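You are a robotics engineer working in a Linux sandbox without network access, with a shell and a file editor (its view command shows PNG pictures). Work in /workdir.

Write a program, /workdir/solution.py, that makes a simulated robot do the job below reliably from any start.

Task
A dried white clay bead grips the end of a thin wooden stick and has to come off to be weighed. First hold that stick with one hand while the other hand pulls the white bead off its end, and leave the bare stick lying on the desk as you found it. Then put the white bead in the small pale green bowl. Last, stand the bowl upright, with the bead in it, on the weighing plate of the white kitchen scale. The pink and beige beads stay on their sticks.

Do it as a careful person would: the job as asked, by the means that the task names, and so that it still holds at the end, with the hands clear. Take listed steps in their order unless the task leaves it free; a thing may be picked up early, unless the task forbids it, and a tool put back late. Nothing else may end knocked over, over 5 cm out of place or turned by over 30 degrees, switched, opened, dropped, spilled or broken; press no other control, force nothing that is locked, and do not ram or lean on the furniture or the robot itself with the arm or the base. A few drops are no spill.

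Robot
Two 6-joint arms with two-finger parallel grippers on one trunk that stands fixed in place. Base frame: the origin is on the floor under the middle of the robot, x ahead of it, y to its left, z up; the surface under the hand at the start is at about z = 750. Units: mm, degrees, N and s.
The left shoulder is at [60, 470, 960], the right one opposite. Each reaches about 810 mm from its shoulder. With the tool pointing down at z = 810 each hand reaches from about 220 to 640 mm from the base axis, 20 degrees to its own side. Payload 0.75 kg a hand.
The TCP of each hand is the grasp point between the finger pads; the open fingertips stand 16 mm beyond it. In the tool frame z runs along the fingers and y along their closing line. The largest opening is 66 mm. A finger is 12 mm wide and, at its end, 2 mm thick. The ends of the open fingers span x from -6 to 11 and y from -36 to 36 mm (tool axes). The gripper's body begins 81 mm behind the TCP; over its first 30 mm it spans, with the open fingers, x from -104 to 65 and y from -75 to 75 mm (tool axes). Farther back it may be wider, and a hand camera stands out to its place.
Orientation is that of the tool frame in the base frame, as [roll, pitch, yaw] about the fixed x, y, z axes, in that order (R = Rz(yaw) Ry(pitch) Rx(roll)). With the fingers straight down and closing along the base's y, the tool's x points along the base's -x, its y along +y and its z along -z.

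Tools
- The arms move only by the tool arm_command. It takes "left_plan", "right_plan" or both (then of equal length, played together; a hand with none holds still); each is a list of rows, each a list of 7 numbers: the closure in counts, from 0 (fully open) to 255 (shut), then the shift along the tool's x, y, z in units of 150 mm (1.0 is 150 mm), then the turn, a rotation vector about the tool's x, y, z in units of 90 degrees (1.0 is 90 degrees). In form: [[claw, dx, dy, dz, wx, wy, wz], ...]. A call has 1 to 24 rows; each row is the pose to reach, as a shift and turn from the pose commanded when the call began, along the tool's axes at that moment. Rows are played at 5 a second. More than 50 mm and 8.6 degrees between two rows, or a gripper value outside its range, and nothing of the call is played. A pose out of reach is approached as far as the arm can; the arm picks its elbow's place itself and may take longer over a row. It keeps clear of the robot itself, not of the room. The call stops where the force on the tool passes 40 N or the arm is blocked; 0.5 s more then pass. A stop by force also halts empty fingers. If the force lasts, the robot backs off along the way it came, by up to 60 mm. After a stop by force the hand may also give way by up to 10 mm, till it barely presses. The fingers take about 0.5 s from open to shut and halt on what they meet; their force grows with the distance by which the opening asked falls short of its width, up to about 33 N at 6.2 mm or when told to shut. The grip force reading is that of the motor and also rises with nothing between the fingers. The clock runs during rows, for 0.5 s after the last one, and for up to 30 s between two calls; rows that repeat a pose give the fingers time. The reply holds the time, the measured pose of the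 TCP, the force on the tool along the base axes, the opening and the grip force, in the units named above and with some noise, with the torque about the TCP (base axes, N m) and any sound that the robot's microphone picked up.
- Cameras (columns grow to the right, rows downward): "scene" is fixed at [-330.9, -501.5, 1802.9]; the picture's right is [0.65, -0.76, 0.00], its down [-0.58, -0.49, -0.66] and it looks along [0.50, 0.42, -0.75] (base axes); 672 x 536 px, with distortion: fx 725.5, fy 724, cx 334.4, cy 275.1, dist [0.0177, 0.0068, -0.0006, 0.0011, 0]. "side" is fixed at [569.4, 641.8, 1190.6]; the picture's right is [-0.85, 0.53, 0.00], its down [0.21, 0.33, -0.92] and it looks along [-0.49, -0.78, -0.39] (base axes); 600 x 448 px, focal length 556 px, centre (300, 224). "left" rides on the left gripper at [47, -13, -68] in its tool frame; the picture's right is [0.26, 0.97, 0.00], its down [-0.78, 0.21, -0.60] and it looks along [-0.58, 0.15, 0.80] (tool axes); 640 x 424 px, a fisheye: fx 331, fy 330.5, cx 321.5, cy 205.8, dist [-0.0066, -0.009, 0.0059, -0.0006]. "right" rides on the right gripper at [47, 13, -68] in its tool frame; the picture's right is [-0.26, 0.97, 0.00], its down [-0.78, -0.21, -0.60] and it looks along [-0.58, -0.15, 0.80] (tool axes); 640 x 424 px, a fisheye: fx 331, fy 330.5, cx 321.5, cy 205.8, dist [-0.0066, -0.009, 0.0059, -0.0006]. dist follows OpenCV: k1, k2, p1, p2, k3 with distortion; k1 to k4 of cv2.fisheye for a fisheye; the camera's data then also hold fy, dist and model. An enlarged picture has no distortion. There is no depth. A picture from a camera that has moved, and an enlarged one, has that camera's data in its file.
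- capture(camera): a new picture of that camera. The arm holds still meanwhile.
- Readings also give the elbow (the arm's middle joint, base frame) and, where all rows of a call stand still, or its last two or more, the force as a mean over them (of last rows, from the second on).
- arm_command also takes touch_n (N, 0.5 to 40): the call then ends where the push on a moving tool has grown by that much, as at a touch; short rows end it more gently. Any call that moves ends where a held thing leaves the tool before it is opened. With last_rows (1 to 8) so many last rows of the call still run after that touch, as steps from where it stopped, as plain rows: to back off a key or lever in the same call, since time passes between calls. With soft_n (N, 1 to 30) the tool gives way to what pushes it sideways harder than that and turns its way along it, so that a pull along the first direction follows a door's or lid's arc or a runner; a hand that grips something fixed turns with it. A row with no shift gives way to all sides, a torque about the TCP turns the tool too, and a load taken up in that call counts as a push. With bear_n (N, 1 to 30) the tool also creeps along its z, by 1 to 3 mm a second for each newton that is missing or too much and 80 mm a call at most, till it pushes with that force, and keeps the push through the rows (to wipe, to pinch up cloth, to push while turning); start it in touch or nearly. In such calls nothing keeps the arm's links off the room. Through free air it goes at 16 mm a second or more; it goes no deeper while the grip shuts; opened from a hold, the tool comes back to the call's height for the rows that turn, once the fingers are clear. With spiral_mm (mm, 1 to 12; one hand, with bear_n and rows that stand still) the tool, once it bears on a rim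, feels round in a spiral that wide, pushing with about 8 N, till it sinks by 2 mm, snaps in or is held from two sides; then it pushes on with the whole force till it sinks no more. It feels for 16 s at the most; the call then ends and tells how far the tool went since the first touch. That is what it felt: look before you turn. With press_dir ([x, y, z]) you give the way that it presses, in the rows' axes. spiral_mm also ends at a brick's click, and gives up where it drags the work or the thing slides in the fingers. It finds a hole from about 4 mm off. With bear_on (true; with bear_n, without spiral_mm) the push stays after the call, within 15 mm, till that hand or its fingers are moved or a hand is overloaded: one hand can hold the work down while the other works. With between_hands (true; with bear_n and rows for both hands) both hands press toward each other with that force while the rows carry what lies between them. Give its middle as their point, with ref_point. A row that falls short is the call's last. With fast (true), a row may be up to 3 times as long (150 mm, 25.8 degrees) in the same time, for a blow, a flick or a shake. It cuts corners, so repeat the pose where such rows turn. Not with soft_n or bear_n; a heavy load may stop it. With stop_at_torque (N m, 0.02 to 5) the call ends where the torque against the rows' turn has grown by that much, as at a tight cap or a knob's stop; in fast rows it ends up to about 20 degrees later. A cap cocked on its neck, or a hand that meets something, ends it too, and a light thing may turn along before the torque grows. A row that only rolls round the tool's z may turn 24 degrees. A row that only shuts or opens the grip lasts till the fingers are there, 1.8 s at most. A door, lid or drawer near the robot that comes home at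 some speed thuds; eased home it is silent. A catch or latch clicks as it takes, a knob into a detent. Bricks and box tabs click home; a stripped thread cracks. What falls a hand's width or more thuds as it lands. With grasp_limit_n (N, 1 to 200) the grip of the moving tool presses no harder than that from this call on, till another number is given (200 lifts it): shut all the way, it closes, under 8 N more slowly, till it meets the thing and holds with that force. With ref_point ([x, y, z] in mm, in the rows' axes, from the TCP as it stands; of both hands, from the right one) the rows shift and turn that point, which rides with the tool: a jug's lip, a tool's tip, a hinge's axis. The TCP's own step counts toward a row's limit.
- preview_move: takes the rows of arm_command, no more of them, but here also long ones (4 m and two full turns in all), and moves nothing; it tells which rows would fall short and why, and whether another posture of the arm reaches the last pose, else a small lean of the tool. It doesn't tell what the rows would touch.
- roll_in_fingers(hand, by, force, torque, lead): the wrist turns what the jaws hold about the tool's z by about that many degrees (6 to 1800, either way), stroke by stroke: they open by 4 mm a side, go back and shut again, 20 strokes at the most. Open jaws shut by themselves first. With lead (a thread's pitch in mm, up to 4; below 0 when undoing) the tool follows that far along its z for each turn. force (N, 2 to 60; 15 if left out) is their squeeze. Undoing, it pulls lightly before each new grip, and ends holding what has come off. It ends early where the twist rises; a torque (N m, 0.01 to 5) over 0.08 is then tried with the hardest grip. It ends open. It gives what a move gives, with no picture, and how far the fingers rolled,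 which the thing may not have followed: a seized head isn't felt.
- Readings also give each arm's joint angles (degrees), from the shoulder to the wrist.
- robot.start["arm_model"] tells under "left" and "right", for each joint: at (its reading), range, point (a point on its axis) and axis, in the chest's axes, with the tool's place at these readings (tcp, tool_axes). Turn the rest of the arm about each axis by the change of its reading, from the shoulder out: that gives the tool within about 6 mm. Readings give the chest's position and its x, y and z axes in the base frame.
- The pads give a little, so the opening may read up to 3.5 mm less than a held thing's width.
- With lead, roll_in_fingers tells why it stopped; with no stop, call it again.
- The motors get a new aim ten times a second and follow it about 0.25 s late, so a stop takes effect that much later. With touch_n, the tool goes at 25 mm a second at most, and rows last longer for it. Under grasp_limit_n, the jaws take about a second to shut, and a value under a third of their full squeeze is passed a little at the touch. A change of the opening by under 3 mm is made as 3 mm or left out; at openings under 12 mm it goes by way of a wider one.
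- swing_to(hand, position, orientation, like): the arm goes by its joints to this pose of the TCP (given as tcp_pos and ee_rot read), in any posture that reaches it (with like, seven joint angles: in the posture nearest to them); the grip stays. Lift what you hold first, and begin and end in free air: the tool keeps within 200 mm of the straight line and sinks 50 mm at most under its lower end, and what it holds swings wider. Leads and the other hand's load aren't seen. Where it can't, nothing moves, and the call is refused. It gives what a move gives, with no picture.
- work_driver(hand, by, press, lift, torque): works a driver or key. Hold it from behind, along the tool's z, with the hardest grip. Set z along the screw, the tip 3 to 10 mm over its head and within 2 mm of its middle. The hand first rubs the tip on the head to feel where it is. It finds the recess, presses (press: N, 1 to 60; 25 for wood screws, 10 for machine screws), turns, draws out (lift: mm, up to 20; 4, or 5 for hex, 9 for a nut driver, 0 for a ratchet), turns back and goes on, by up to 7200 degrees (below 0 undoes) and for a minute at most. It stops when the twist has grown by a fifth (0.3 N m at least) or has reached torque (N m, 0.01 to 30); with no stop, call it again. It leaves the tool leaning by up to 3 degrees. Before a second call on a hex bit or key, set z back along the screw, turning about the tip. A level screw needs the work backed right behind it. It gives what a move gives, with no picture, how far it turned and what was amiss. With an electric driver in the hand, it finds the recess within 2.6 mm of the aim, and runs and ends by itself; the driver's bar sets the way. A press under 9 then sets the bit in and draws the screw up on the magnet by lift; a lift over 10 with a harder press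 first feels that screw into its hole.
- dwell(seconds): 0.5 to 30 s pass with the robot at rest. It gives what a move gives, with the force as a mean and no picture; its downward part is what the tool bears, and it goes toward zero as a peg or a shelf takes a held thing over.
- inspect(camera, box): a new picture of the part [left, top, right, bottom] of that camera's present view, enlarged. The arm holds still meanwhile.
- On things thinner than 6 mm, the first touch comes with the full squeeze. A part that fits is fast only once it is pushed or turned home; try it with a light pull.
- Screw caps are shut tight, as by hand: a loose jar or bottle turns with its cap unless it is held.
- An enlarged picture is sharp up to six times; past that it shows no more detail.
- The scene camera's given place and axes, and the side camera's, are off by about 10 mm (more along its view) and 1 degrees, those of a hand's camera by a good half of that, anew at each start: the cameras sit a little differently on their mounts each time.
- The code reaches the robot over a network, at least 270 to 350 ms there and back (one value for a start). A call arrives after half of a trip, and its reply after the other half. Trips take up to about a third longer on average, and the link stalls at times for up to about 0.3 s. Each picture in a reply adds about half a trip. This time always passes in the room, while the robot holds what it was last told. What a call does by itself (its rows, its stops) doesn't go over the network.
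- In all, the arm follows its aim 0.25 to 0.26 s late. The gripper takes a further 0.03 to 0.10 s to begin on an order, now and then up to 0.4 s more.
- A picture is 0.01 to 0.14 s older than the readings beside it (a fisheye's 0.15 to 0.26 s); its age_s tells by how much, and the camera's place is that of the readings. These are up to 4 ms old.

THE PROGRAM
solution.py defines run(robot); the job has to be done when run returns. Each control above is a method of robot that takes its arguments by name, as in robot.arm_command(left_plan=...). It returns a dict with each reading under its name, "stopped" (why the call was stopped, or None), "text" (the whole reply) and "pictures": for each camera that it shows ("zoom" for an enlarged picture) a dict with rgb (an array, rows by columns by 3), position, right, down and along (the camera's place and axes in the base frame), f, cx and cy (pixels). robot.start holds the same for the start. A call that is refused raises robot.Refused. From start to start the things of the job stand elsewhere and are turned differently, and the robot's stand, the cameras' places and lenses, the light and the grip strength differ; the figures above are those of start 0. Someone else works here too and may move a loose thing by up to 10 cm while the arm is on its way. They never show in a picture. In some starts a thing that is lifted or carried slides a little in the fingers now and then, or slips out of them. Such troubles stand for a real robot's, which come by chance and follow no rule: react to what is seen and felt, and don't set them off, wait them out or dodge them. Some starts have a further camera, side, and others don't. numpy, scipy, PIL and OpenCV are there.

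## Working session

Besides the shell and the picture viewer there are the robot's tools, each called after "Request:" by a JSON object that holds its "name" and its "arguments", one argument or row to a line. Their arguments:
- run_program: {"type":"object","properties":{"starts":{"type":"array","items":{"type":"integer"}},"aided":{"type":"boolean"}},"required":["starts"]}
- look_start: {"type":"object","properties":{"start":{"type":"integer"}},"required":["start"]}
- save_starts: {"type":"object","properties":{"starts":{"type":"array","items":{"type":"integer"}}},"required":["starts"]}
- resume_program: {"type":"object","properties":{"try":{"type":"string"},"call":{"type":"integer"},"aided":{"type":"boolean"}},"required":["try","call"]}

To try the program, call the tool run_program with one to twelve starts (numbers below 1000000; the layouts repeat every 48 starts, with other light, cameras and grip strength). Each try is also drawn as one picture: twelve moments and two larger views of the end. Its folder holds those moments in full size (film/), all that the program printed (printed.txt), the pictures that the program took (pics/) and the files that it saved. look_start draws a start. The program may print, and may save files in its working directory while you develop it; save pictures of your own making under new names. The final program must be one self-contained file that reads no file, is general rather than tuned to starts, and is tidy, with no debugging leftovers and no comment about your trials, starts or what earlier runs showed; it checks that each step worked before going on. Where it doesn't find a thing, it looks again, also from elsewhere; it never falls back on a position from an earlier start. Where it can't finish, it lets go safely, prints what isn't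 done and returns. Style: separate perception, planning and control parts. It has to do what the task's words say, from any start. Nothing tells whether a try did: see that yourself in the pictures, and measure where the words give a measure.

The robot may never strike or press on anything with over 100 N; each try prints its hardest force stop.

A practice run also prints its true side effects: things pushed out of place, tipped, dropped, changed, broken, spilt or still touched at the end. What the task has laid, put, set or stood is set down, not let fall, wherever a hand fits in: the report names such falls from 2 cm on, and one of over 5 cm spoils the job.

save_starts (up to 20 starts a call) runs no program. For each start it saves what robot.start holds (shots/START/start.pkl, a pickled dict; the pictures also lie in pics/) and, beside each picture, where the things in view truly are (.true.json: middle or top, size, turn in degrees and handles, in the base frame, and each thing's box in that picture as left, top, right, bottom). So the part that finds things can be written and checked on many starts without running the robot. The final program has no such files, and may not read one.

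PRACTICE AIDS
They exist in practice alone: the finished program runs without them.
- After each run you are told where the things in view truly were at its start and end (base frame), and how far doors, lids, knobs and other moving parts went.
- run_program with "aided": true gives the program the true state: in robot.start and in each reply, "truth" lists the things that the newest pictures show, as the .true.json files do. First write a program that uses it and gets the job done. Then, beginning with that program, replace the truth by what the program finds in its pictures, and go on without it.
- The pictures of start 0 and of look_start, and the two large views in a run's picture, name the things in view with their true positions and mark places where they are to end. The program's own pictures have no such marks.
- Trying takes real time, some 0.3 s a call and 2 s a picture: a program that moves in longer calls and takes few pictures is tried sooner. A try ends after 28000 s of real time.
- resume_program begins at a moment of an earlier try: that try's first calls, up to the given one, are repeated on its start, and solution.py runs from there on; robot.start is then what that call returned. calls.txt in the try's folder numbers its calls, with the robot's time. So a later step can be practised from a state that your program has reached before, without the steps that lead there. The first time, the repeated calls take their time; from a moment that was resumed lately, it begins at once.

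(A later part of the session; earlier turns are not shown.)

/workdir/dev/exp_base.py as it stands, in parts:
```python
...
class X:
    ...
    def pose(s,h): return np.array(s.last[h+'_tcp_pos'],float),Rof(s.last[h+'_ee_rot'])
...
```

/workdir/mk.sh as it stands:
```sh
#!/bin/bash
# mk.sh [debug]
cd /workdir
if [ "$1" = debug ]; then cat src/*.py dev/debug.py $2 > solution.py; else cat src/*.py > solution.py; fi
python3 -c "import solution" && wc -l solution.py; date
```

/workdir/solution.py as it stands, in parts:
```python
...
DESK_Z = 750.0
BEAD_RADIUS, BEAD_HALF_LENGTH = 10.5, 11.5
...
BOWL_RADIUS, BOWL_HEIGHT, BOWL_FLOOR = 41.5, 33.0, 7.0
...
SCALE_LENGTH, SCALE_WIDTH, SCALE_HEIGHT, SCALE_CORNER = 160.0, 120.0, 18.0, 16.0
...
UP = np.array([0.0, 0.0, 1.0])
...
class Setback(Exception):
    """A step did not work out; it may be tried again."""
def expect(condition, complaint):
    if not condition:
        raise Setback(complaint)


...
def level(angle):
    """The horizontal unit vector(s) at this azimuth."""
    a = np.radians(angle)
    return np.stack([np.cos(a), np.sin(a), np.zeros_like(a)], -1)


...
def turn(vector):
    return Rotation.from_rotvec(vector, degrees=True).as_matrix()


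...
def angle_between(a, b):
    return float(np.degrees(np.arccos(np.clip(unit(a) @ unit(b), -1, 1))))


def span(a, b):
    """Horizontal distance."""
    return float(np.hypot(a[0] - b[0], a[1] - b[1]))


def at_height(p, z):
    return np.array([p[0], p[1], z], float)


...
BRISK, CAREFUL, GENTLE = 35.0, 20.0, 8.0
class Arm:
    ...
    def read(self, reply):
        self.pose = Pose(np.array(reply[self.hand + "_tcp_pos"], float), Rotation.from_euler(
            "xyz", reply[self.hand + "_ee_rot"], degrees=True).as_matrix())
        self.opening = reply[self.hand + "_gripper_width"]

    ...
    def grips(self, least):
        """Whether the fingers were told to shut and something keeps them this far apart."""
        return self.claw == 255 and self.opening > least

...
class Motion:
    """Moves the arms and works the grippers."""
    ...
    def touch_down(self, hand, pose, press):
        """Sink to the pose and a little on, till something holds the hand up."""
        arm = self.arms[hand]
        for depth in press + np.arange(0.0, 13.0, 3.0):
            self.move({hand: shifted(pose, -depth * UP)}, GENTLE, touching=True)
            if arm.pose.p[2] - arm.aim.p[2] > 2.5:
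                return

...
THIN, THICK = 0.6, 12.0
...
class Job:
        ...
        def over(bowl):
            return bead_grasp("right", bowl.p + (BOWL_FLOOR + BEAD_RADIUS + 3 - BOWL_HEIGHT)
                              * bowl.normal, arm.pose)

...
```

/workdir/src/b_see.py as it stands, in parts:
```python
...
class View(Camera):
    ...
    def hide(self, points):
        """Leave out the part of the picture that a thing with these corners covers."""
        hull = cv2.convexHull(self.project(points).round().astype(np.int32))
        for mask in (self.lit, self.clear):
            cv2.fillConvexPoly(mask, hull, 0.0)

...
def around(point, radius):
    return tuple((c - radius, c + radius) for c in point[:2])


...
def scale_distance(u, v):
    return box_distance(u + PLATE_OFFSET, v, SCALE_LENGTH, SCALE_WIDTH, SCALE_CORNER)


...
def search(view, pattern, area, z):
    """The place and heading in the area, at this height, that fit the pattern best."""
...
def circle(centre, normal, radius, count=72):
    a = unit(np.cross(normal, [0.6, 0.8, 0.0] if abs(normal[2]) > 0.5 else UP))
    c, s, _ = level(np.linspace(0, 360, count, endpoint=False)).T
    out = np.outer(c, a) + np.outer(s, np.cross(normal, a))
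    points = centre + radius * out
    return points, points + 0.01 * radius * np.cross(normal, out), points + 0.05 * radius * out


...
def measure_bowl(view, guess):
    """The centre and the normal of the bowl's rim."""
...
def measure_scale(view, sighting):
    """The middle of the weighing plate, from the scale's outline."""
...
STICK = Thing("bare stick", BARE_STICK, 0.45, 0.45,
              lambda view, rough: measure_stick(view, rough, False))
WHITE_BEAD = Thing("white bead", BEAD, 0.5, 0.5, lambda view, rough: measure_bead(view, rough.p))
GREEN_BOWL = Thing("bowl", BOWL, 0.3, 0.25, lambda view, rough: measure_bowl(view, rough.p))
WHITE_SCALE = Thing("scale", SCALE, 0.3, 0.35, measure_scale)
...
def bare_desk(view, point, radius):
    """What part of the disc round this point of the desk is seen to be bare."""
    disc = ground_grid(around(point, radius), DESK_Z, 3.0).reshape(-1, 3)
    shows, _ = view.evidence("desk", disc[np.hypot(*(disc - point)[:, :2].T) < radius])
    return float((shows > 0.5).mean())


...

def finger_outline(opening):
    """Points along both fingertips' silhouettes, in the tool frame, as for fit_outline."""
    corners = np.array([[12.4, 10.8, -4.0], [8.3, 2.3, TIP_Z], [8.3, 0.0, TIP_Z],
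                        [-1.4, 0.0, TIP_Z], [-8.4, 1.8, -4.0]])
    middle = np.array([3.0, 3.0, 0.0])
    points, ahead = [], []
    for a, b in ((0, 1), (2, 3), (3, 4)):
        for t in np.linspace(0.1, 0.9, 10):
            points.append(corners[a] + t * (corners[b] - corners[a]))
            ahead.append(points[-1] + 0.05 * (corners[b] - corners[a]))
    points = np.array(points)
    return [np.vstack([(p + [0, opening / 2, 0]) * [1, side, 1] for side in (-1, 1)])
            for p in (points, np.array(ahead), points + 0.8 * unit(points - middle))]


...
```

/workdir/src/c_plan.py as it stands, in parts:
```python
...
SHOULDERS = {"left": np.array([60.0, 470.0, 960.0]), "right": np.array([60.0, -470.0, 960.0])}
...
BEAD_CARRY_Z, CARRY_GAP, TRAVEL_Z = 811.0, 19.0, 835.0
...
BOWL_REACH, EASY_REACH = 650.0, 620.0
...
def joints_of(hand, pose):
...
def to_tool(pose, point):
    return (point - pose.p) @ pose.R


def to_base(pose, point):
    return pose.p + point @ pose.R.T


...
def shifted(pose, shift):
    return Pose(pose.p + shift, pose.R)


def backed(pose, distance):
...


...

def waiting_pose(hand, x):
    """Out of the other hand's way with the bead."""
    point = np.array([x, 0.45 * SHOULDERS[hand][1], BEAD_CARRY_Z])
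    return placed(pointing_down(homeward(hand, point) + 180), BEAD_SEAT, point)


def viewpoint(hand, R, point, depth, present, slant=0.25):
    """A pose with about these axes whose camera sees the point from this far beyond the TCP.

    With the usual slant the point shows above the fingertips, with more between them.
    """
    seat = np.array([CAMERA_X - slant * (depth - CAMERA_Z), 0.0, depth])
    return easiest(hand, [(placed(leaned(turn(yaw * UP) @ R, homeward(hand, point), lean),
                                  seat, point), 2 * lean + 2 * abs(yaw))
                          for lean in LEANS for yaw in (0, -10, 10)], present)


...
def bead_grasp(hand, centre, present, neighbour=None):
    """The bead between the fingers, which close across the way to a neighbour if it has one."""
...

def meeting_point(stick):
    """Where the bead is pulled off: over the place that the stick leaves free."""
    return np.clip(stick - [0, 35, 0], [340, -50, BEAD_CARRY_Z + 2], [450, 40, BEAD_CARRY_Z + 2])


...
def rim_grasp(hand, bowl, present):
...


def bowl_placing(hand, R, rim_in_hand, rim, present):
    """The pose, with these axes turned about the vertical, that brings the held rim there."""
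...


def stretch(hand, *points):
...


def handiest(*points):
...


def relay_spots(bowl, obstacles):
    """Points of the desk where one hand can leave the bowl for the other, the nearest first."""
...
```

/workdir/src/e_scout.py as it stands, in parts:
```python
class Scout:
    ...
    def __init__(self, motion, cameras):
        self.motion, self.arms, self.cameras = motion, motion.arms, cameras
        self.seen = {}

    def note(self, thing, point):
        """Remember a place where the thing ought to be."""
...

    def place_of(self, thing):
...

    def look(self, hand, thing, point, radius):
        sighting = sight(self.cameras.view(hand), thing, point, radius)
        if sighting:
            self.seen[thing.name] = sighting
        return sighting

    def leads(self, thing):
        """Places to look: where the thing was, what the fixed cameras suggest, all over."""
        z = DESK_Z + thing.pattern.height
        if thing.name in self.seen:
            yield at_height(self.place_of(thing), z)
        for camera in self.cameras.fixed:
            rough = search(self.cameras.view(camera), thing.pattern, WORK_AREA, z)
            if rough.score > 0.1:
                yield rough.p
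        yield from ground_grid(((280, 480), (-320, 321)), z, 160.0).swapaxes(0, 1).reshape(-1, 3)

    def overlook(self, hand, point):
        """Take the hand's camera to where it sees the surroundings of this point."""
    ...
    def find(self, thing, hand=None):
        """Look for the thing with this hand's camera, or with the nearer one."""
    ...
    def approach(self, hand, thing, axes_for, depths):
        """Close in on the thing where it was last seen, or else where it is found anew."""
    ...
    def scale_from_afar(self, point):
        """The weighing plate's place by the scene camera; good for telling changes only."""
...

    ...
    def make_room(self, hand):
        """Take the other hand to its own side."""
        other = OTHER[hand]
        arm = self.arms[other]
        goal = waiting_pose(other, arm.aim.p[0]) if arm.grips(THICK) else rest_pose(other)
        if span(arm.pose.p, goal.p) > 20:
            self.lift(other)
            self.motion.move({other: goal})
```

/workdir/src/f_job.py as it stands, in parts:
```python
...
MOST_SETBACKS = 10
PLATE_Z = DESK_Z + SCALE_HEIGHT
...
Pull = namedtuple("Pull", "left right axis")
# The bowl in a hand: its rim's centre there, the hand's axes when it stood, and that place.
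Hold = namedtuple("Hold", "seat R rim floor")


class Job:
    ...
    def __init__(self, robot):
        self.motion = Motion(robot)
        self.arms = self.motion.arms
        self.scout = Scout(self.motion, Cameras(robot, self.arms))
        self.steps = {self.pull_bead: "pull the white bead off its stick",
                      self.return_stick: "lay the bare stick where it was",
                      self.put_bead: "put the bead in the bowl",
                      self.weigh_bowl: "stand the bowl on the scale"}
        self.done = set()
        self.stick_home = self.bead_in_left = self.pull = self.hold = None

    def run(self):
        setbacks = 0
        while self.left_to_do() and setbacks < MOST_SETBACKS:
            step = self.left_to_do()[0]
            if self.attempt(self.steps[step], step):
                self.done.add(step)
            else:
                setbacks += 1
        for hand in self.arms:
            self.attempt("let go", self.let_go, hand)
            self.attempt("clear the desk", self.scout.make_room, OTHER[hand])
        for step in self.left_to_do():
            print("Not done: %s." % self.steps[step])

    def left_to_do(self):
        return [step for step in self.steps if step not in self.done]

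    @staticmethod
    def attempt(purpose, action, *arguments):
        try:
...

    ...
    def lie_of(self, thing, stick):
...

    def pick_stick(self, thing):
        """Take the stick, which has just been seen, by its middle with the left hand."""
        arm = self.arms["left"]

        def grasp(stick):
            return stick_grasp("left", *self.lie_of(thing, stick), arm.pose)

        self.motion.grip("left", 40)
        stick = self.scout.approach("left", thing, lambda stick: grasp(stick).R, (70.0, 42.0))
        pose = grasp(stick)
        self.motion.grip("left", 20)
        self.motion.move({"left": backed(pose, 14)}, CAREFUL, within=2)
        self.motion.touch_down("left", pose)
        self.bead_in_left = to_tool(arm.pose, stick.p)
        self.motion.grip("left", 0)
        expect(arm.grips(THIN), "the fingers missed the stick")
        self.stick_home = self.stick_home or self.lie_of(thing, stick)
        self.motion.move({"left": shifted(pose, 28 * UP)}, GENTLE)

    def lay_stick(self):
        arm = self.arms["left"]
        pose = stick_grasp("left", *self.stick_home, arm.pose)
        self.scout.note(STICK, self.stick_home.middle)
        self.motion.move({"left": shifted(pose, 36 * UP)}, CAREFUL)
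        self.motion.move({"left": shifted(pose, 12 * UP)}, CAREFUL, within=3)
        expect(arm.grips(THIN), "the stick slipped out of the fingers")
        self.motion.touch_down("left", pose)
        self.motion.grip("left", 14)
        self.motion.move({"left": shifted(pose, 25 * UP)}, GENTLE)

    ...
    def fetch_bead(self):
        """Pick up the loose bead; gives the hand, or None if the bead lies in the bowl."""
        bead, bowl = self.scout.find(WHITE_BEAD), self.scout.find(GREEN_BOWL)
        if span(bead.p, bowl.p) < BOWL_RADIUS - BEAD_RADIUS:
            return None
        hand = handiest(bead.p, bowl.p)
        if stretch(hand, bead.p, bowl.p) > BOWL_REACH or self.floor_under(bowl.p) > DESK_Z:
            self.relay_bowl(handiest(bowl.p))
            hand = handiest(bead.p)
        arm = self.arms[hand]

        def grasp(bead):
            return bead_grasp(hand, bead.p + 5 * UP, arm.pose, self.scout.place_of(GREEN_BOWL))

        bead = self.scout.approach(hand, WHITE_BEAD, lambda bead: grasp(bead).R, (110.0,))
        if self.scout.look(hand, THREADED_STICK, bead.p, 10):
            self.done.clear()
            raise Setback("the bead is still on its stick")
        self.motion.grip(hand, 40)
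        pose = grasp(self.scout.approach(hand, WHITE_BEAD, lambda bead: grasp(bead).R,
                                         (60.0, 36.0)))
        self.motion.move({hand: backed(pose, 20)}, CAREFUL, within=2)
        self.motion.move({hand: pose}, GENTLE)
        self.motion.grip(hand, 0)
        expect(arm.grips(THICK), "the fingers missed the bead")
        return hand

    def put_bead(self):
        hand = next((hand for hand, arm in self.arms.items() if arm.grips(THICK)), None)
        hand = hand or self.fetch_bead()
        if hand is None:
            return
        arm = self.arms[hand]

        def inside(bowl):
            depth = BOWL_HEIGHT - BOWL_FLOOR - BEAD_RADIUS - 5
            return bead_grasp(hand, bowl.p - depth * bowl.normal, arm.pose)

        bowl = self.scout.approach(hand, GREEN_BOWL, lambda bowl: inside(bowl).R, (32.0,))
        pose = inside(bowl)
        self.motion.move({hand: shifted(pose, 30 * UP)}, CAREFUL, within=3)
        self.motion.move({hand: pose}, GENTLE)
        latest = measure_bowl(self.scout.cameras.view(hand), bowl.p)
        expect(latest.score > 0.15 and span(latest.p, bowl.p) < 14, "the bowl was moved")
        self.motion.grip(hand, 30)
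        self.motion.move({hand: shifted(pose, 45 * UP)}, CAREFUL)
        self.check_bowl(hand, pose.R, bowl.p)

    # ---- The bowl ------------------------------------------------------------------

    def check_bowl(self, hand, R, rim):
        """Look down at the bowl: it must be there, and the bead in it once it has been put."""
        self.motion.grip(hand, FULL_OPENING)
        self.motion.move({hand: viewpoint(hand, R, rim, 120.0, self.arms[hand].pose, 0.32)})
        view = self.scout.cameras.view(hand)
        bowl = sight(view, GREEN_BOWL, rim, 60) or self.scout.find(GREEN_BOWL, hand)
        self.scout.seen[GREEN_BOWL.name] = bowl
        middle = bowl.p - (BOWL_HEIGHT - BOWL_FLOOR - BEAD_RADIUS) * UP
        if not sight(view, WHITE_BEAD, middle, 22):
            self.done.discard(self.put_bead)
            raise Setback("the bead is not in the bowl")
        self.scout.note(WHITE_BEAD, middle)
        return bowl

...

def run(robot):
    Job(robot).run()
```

```bash
cd /workdir; python3 - <<'E'
s=open('src/f_job.py').read()
s=s.replace('''# The bowl in a hand: its rim's centre there, the hand's axes when it stood, and that place.
Hold = namedtuple("Hold", "seat R rim floor")
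''','''# The bowl in a hand: the rim's centre in the tool frame; the hand's axes, the rim's height
# and the point under the bowl when it was taken; the point that it is over now.
Hold = namedtuple("Hold", "hand seat R height origin spot")
''')
s=s.replace('''        self.stick_home = self.bead_in_left = self.pull = self.hold = None
''','''        self.stick_taken = False
        self.stick_home = self.bead_in_left = self.pull = self.hold = self.scale_mark = None
''')
s=s.replace('''                setbacks += 1
        for hand''','''                setbacks += 1
                self.attempt("put the bowl back", self.put_bowl_back)
        for hand''')
s=s.replace('''        self.motion.grip("left", 0)
        expect(arm.grips(THIN), "the fingers missed the stick")
        self.stick_home = self.stick_home or self.lie_of(thing, stick)
''','''        if not self.stick_taken:
            self.stick_home = self.lie_of(thing, stick)
        self.scout.note(STICK, self.stick_home.middle)
        self.motion.grip("left", 0)
        expect(arm.grips(THIN), "the fingers missed the stick")
        self.stick_taken = True
''')
s=s.replace('''        self.scout.note(STICK, self.stick_home.middle)
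        self.motion.move({"left": shifted(pose, 36 * UP)}, CAREFUL)''','''        self.motion.move({"left": shifted(pose, 36 * UP)}, CAREFUL)''')
s=s.replace('''        self.check_bowl(hand, pose.R, bowl.p)
''','''        self.check_bowl(hand)
''')
s=s.replace('''self.relay_bowl(handiest(bowl.p))
''','''self.relay_bowl(handiest(bowl.p), bead.p)
''')
a=s.index('    def check_bowl('); b=s.index('def run(robot):')
s=s[:a]+'''    def check_bowl(self, hand=None):
        """Look down at the bowl; if the bead is not in it, that step has to be done again."""
        bowl = self.scout.find(GREEN_BOWL, hand)
        middle = bowl.p - (BOWL_HEIGHT - BOWL_FLOOR - BEAD_RADIUS) * UP
        self.scout.note(WHITE_BEAD, middle)
        if not sight(self.scout.view, WHITE_BEAD, middle, 22):
            self.done.discard(self.put_bead)
            raise Setback("the bead is not in the bowl")
        return bowl

    def floor_under(self, point):
        scale = self.scout.seen.get(WHITE_SCALE.name)
        if scale and scale_distance(*((point - scale.p) @ turn(scale.heading * UP))[:2]) < 0:
            return at_height(point, PLATE_Z)
        return at_height(point, DESK_Z)

    def pick_bowl(self, hand):
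        """Pinch the bowl's wall and lift it a little."""
        arm = self.arms[hand]
        bowl = self.scout.approach(hand, GREEN_BOWL,
                                   lambda bowl: rim_grasp(hand, bowl, arm.pose).R, (110.0, 55.0))
        self.motion.grip(hand, 22)
        self.motion.move({hand: backed(rim_grasp(hand, bowl, arm.pose), 32)}, CAREFUL, within=2.5)
        latest = self.scout.look(hand, GREEN_BOWL, bowl.p, 40)
        expect(latest and span(latest.p, bowl.p) < 7, "the bowl was moved")
        self.motion.move({hand: rim_grasp(hand, latest, arm.pose)}, GENTLE, within=2)
        seat, floor = to_tool(arm.pose, latest.p), self.floor_under(latest.p)
        self.hold = Hold(hand, seat, arm.pose.R, latest.p[2] - floor[2], floor, floor)
        self.motion.grip(hand, 0)
        expect(arm.grips(THIN), "the fingers missed the bowl")
        self.hover_bowl(floor)
        expect(np.linalg.norm(self.hold.seat - seat) < 10, "the bowl has slid in the fingers")

    def standing_pose(self):
        """The pose in which the held bowl stands on the point that it is over."""
        hand, seat, R, height, _, spot = self.hold
        return bowl_placing(hand, R, seat, spot + height * UP, self.arms[hand].pose)

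    def hover_bowl(self, spot):
        """Bring the bowl just above this point, and see how it sits in the fingers there."""
        hand, arm = self.hold.hand, self.arms[self.hold.hand]
        self.hold = self.hold._replace(spot=spot)
        self.motion.move({hand: shifted(self.standing_pose(), CARRY_GAP * UP)}, CAREFUL, within=4)
        expect(arm.grips(THIN), "the bowl slipped out of the fingers")
        held = measure_bowl(self.scout.cameras.view(hand), to_base(arm.pose, self.hold.seat))
        if held.score > 0.25:
            self.hold = self.hold._replace(seat=to_tool(arm.pose, held.p))

    def carry_bowl(self, spot):
        """Carry the bowl to above this point, low for as long as possible."""
        start = self.hold.spot
        if spot[2] > start[2]:
            share = max(0.0, 1 - 170 / span(start, spot))
            near = at_height(start + share * (spot - start), start[2])
            if share:
                self.hover_bowl(near)
            self.hover_bowl(at_height(near, spot[2]))
        self.hover_bowl(spot)

    def set_bowl_down(self):
        hand, arm = self.hold.hand, self.arms[self.hold.hand]
        self.motion.touch_down(hand, self.standing_pose())
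        self.scout.note(GREEN_BOWL, to_base(arm.pose, self.hold.seat))
        self.motion.grip(hand, 18)
        self.hold = None
        self.motion.move({hand: backed(arm.pose, 45)}, GENTLE)

    def put_bowl_back(self):
        """After a setback: stand a bowl that is still held where it was, or note where it fell."""
        if not self.hold:
            return
        arm = self.arms[self.hold.hand]
        if arm.grips(THIN):
            self.carry_bowl(self.hold.origin)
            self.set_bowl_down()
        else:
            rim = to_base(arm.pose, self.hold.seat)
            self.scout.note(GREEN_BOWL, self.floor_under(rim) + BOWL_HEIGHT * UP)
            self.hold = None

    def relay_bowl(self, hand, *obstacles):
        """Stand the bowl on bare desk where both hands reach it."""
        middle, heading = self.stick_home
        spots = relay_spots(self.scout.place_of(GREEN_BOWL),
                            [*obstacles, *(middle + u * level(heading) for u in (-40, 0, 40))])
        expect(spots, "there is no place to hand the bowl over")
        self.scout.overlook(hand, spots[0])
        view = self.scout.cameras.view(hand)
        bare = [min(bare_desk(view, spot, BOWL_RADIUS + 8), 0.9) for spot in spots]
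        expect(max(bare) > 0.6, "the desk has no room for the bowl")
        self.pick_bowl(hand)
        self.carry_bowl(spots[int(np.argmax(bare))])
        self.set_bowl_down()

    def follow_scale(self, scale):
        """The scale's sighting, corrected if the scene camera shows that it has been moved."""
        mark, latest = self.scale_mark, self.scout.scale_from_afar(scale.p)
        if mark and latest and span(latest.p, mark.p) > 10:
            scale = scale._replace(p=scale.p + latest.p - mark.p,
                                   heading=scale.heading + latest.heading - mark.heading)
            self.scout.seen[WHITE_SCALE.name], self.scale_mark = scale, latest
        return scale

    def weigh_bowl(self):
        if stretch("left", self.check_bowl().p) > BOWL_REACH:
            self.relay_bowl("right")
            self.check_bowl("right")
        if WHITE_SCALE.name not in self.scout.seen:
            self.scale_mark = self.scout.scale_from_afar(self.scout.find(WHITE_SCALE, "left").p)
        scale = self.scout.seen[WHITE_SCALE.name]
        self.pick_bowl("left")
        self.carry_bowl(at_height(scale.p, PLATE_Z))
        scale = self.follow_scale(scale)
        if span(scale.p, self.hold.spot) > 0:
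            self.carry_bowl(at_height(scale.p, PLATE_Z))
        self.set_bowl_down()
        bowl = self.check_bowl("left")
        self.scout.view.hide(bowl_hull(bowl.p))
        plate = measure_scale(self.scout.view, scale)
        if plate.score < 0.25:
            del self.scout.seen[WHITE_SCALE.name]
            raise Setback("the scale is not where it was")
        self.scout.seen[WHITE_SCALE.name] = plate
        expect(span(bowl.p, plate.p) < 22 and angle_between(bowl.normal, UP) < 12,
               "the bowl does not stand on the plate's middle")


'''+s[b:]
s=s.replace("self.floor_under(bowl.p) > DESK_Z","self.floor_under(bowl.p)[2] > DESK_Z")
open('src/f_job.py','w').write(s)

s=open('src/e_scout.py').read()
s=s.replace('''        self.seen = {}
''','''        self.seen = {}
        self.view = None
''')
s=s.replace('''        sighting = sight(self.cameras.view(hand), thing, point, radius)
''','''        self.view = self.cameras.view(hand)
        if thing is WHITE_SCALE:
            self.view.hide(bowl_hull(self.place_of(GREEN_BOWL)))
        sighting = sight(self.view, thing, point, radius)
''')
s=s.replace('''            yield at_height(self.place_of(thing), z)
''','''            yield np.minimum(self.place_of(thing), [np.inf, np.inf, z + SCALE_HEIGHT])
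''')
s=s.replace("waiting_pose(other, arm.aim.p[0])","waiting_pose(other, arm.pose)")
open('src/e_scout.py','w').write(s)

s=open('src/c_plan.py').read()
a=s.index('def waiting_pose('); b=s.index('def viewpoint(')
s=s[:a]+s[b:]
s=s.replace('''def meeting_point(stick):''','''def waiting_pose(hand, present):
    """With the bead, out of the other hand's way."""
    return bead_grasp(hand, np.array([present.p[0], 0.45 * SHOULDERS[hand][1], BEAD_CARRY_Z]),
                      present)


def meeting_point(stick):''')
open('src/c_plan.py','w').write(s)

s=open('src/b_see.py').read()
s=s.replace('''def finger_outline(opening):''','''def bowl_hull(rim):
    return np.vstack([circle(rim - depth * UP, UP, radius, 24)[0]
                      for depth, radius in ((0, BOWL_RADIUS + 5), (BOWL_HEIGHT, BOWL_RADIUS - 8))])


def finger_outline(opening):''')
open('src/b_see.py','w').write(s)
E
cat > dev/debug.py <<'E'


# ---- debugging only ----
import pickle, sys, traceback, builtins
np.set_printoptions(precision=1, suppress=True, linewidth=200)
LOG = []
_F = [None]
def log(*a):
    if _F[0] is None: _F[0] = open('log.txt', 'w')
    builtins.print(*a, file=_F[0], flush=True)
def print(*a):
    log('!!', *a); builtins.print('[%d]' % SPY[0].n, *a)
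class Spy:
    def __init__(s, robot):
        s.r = robot; s.start = robot.start; s.Refused = robot.Refused; s.n = 0; s.last = robot.start; SPY[0] = s
    def __getattr__(s, name):
        def call(**kw):
            r = getattr(s.r, name)(**kw); s.n += 1
            if 'left_tcp_pos' in r: s.last = r
            LOG.append((s.n, name, kw, {k: v for k, v in r.items() if k != 'pictures'}))
            if r.get('stopped'): log('   STOP', s.n, r['stopped'], [r[h + '_force'] for h in SHOULDERS])
            return r
        return call
SPY = [None]
_move = Motion.move
def show(m, hands, tag):
    L = SPY[0].last
    for h in hands:
        a = m.arms[h]
        log(f"  {SPY[0].n:3d} {tag} t={L['t']:.0f} {h[0]}", a.pose.p, 'e', a.pose.p - a.aim.p, 'F', L[h + '_force'], 'w', a.opening, 'q', joints_of(h, a.pose).round().astype(int))
def move(s, goals, *a, **kw):
    _move(s, goals, *a, **kw); show(s, goals, 'mv')
Motion.move = move
_grip = Motion.grip
def grip(s, hand, *a, **kw):
    _grip(s, hand, *a, **kw); log(f"  {SPY[0].n:3d} grip", hand, a, 'w', s.arms[hand].opening, 'g', SPY[0].last[hand + '_grasp_force'])
Motion.grip = grip
def sight(view, thing, point, radius):
    r = search(view, thing.pattern, around(point, radius), point[2]); g = thing.refine(view, r)
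    ok = r.score >= thing.fit and g.score >= thing.outline and abs(g.p[2] - r.p[2]) < 28
    log(f"  {SPY[0].n:3d} {'see' if ok else 'MISS'} {thing.name}", g.p, 'h %.1f fit %.2f out %.2f' % (g.heading, r.score, g.score), g.normal[:2] * 57, '' if ok else r.p)
    return g if ok else None
def _wrap(name):
    f = globals()[name]
    def w(*a):
        g = f(*a)
        if sys._getframe(1).f_code.co_name in ('hover_bowl', 'put_bead', 'weigh_bowl'): log(f"  {SPY[0].n:3d} {name}", g.p, 'd', g.p - (a[1].p if hasattr(a[1], 'p') else a[1]), 'out %.2f' % g.score, g.normal[:2] * 57)
        return g
    globals()[name] = w
_wrap('measure_bowl'); _wrap('measure_scale')
def _trace(cls, name):
    f = getattr(cls, name)
    def w(s, *a):
        log('>>', name, *[getattr(x, 'name', x) for x in a]); return f(s, *a)
    setattr(cls, name, w)
for _n in 'pull_bead return_stick put_bead weigh_bowl take_bead draw_bead catch_stick fetch_bead relay_bowl pick_bowl carry_bowl set_bowl_down lay_stick'.split(): _trace(Job, _n)
_run = run
def run(robot):
    pickle.dump({k: v for k, v in robot.start.items() if k != 'pictures'}, open('start.pkl', 'wb'))
    try: _run(Spy(robot))
    finally: pickle.dump(LOG, open('log.pkl', 'wb'))
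E
./mk.sh debug; python3 -m pyflakes solution.py 2>/dev/null | head; awk 'length>100' src/*.py
```

```text
1403 solution.py
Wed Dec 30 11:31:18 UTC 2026
```

```bash
cd /workdir; python3 - <<'E'
s=open('src/f_job.py').read()
a=s.index('    def run(self):'); b=s.index('    def left_to_do(self):')
s=s[:a]+'''    def run(self):
        setbacks = 0
        while self.left_to_do() and setbacks < MOST_SETBACKS:
            step = self.left_to_do()[0]
            if self.attempt("put the bowl back", self.put_bowl_back) \\
                    and self.attempt(self.steps[step], step):
                self.done.add(step)
            else:
                setbacks += 1
        self.attempt("put the bowl back", self.put_bowl_back)
        for hand in self.arms:
            self.attempt("let go", self.let_go, hand)
        for hand in self.arms:
            self.attempt("take the hands away", self.scout.make_room, hand)
        for step in self.left_to_do():
            print("Not done: %s." % self.steps[step])

'''+s[b:]
open('src/f_job.py','w').write(s)
E
./mk.sh debug
```

```text
1405 solution.py
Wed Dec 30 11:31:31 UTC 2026
```

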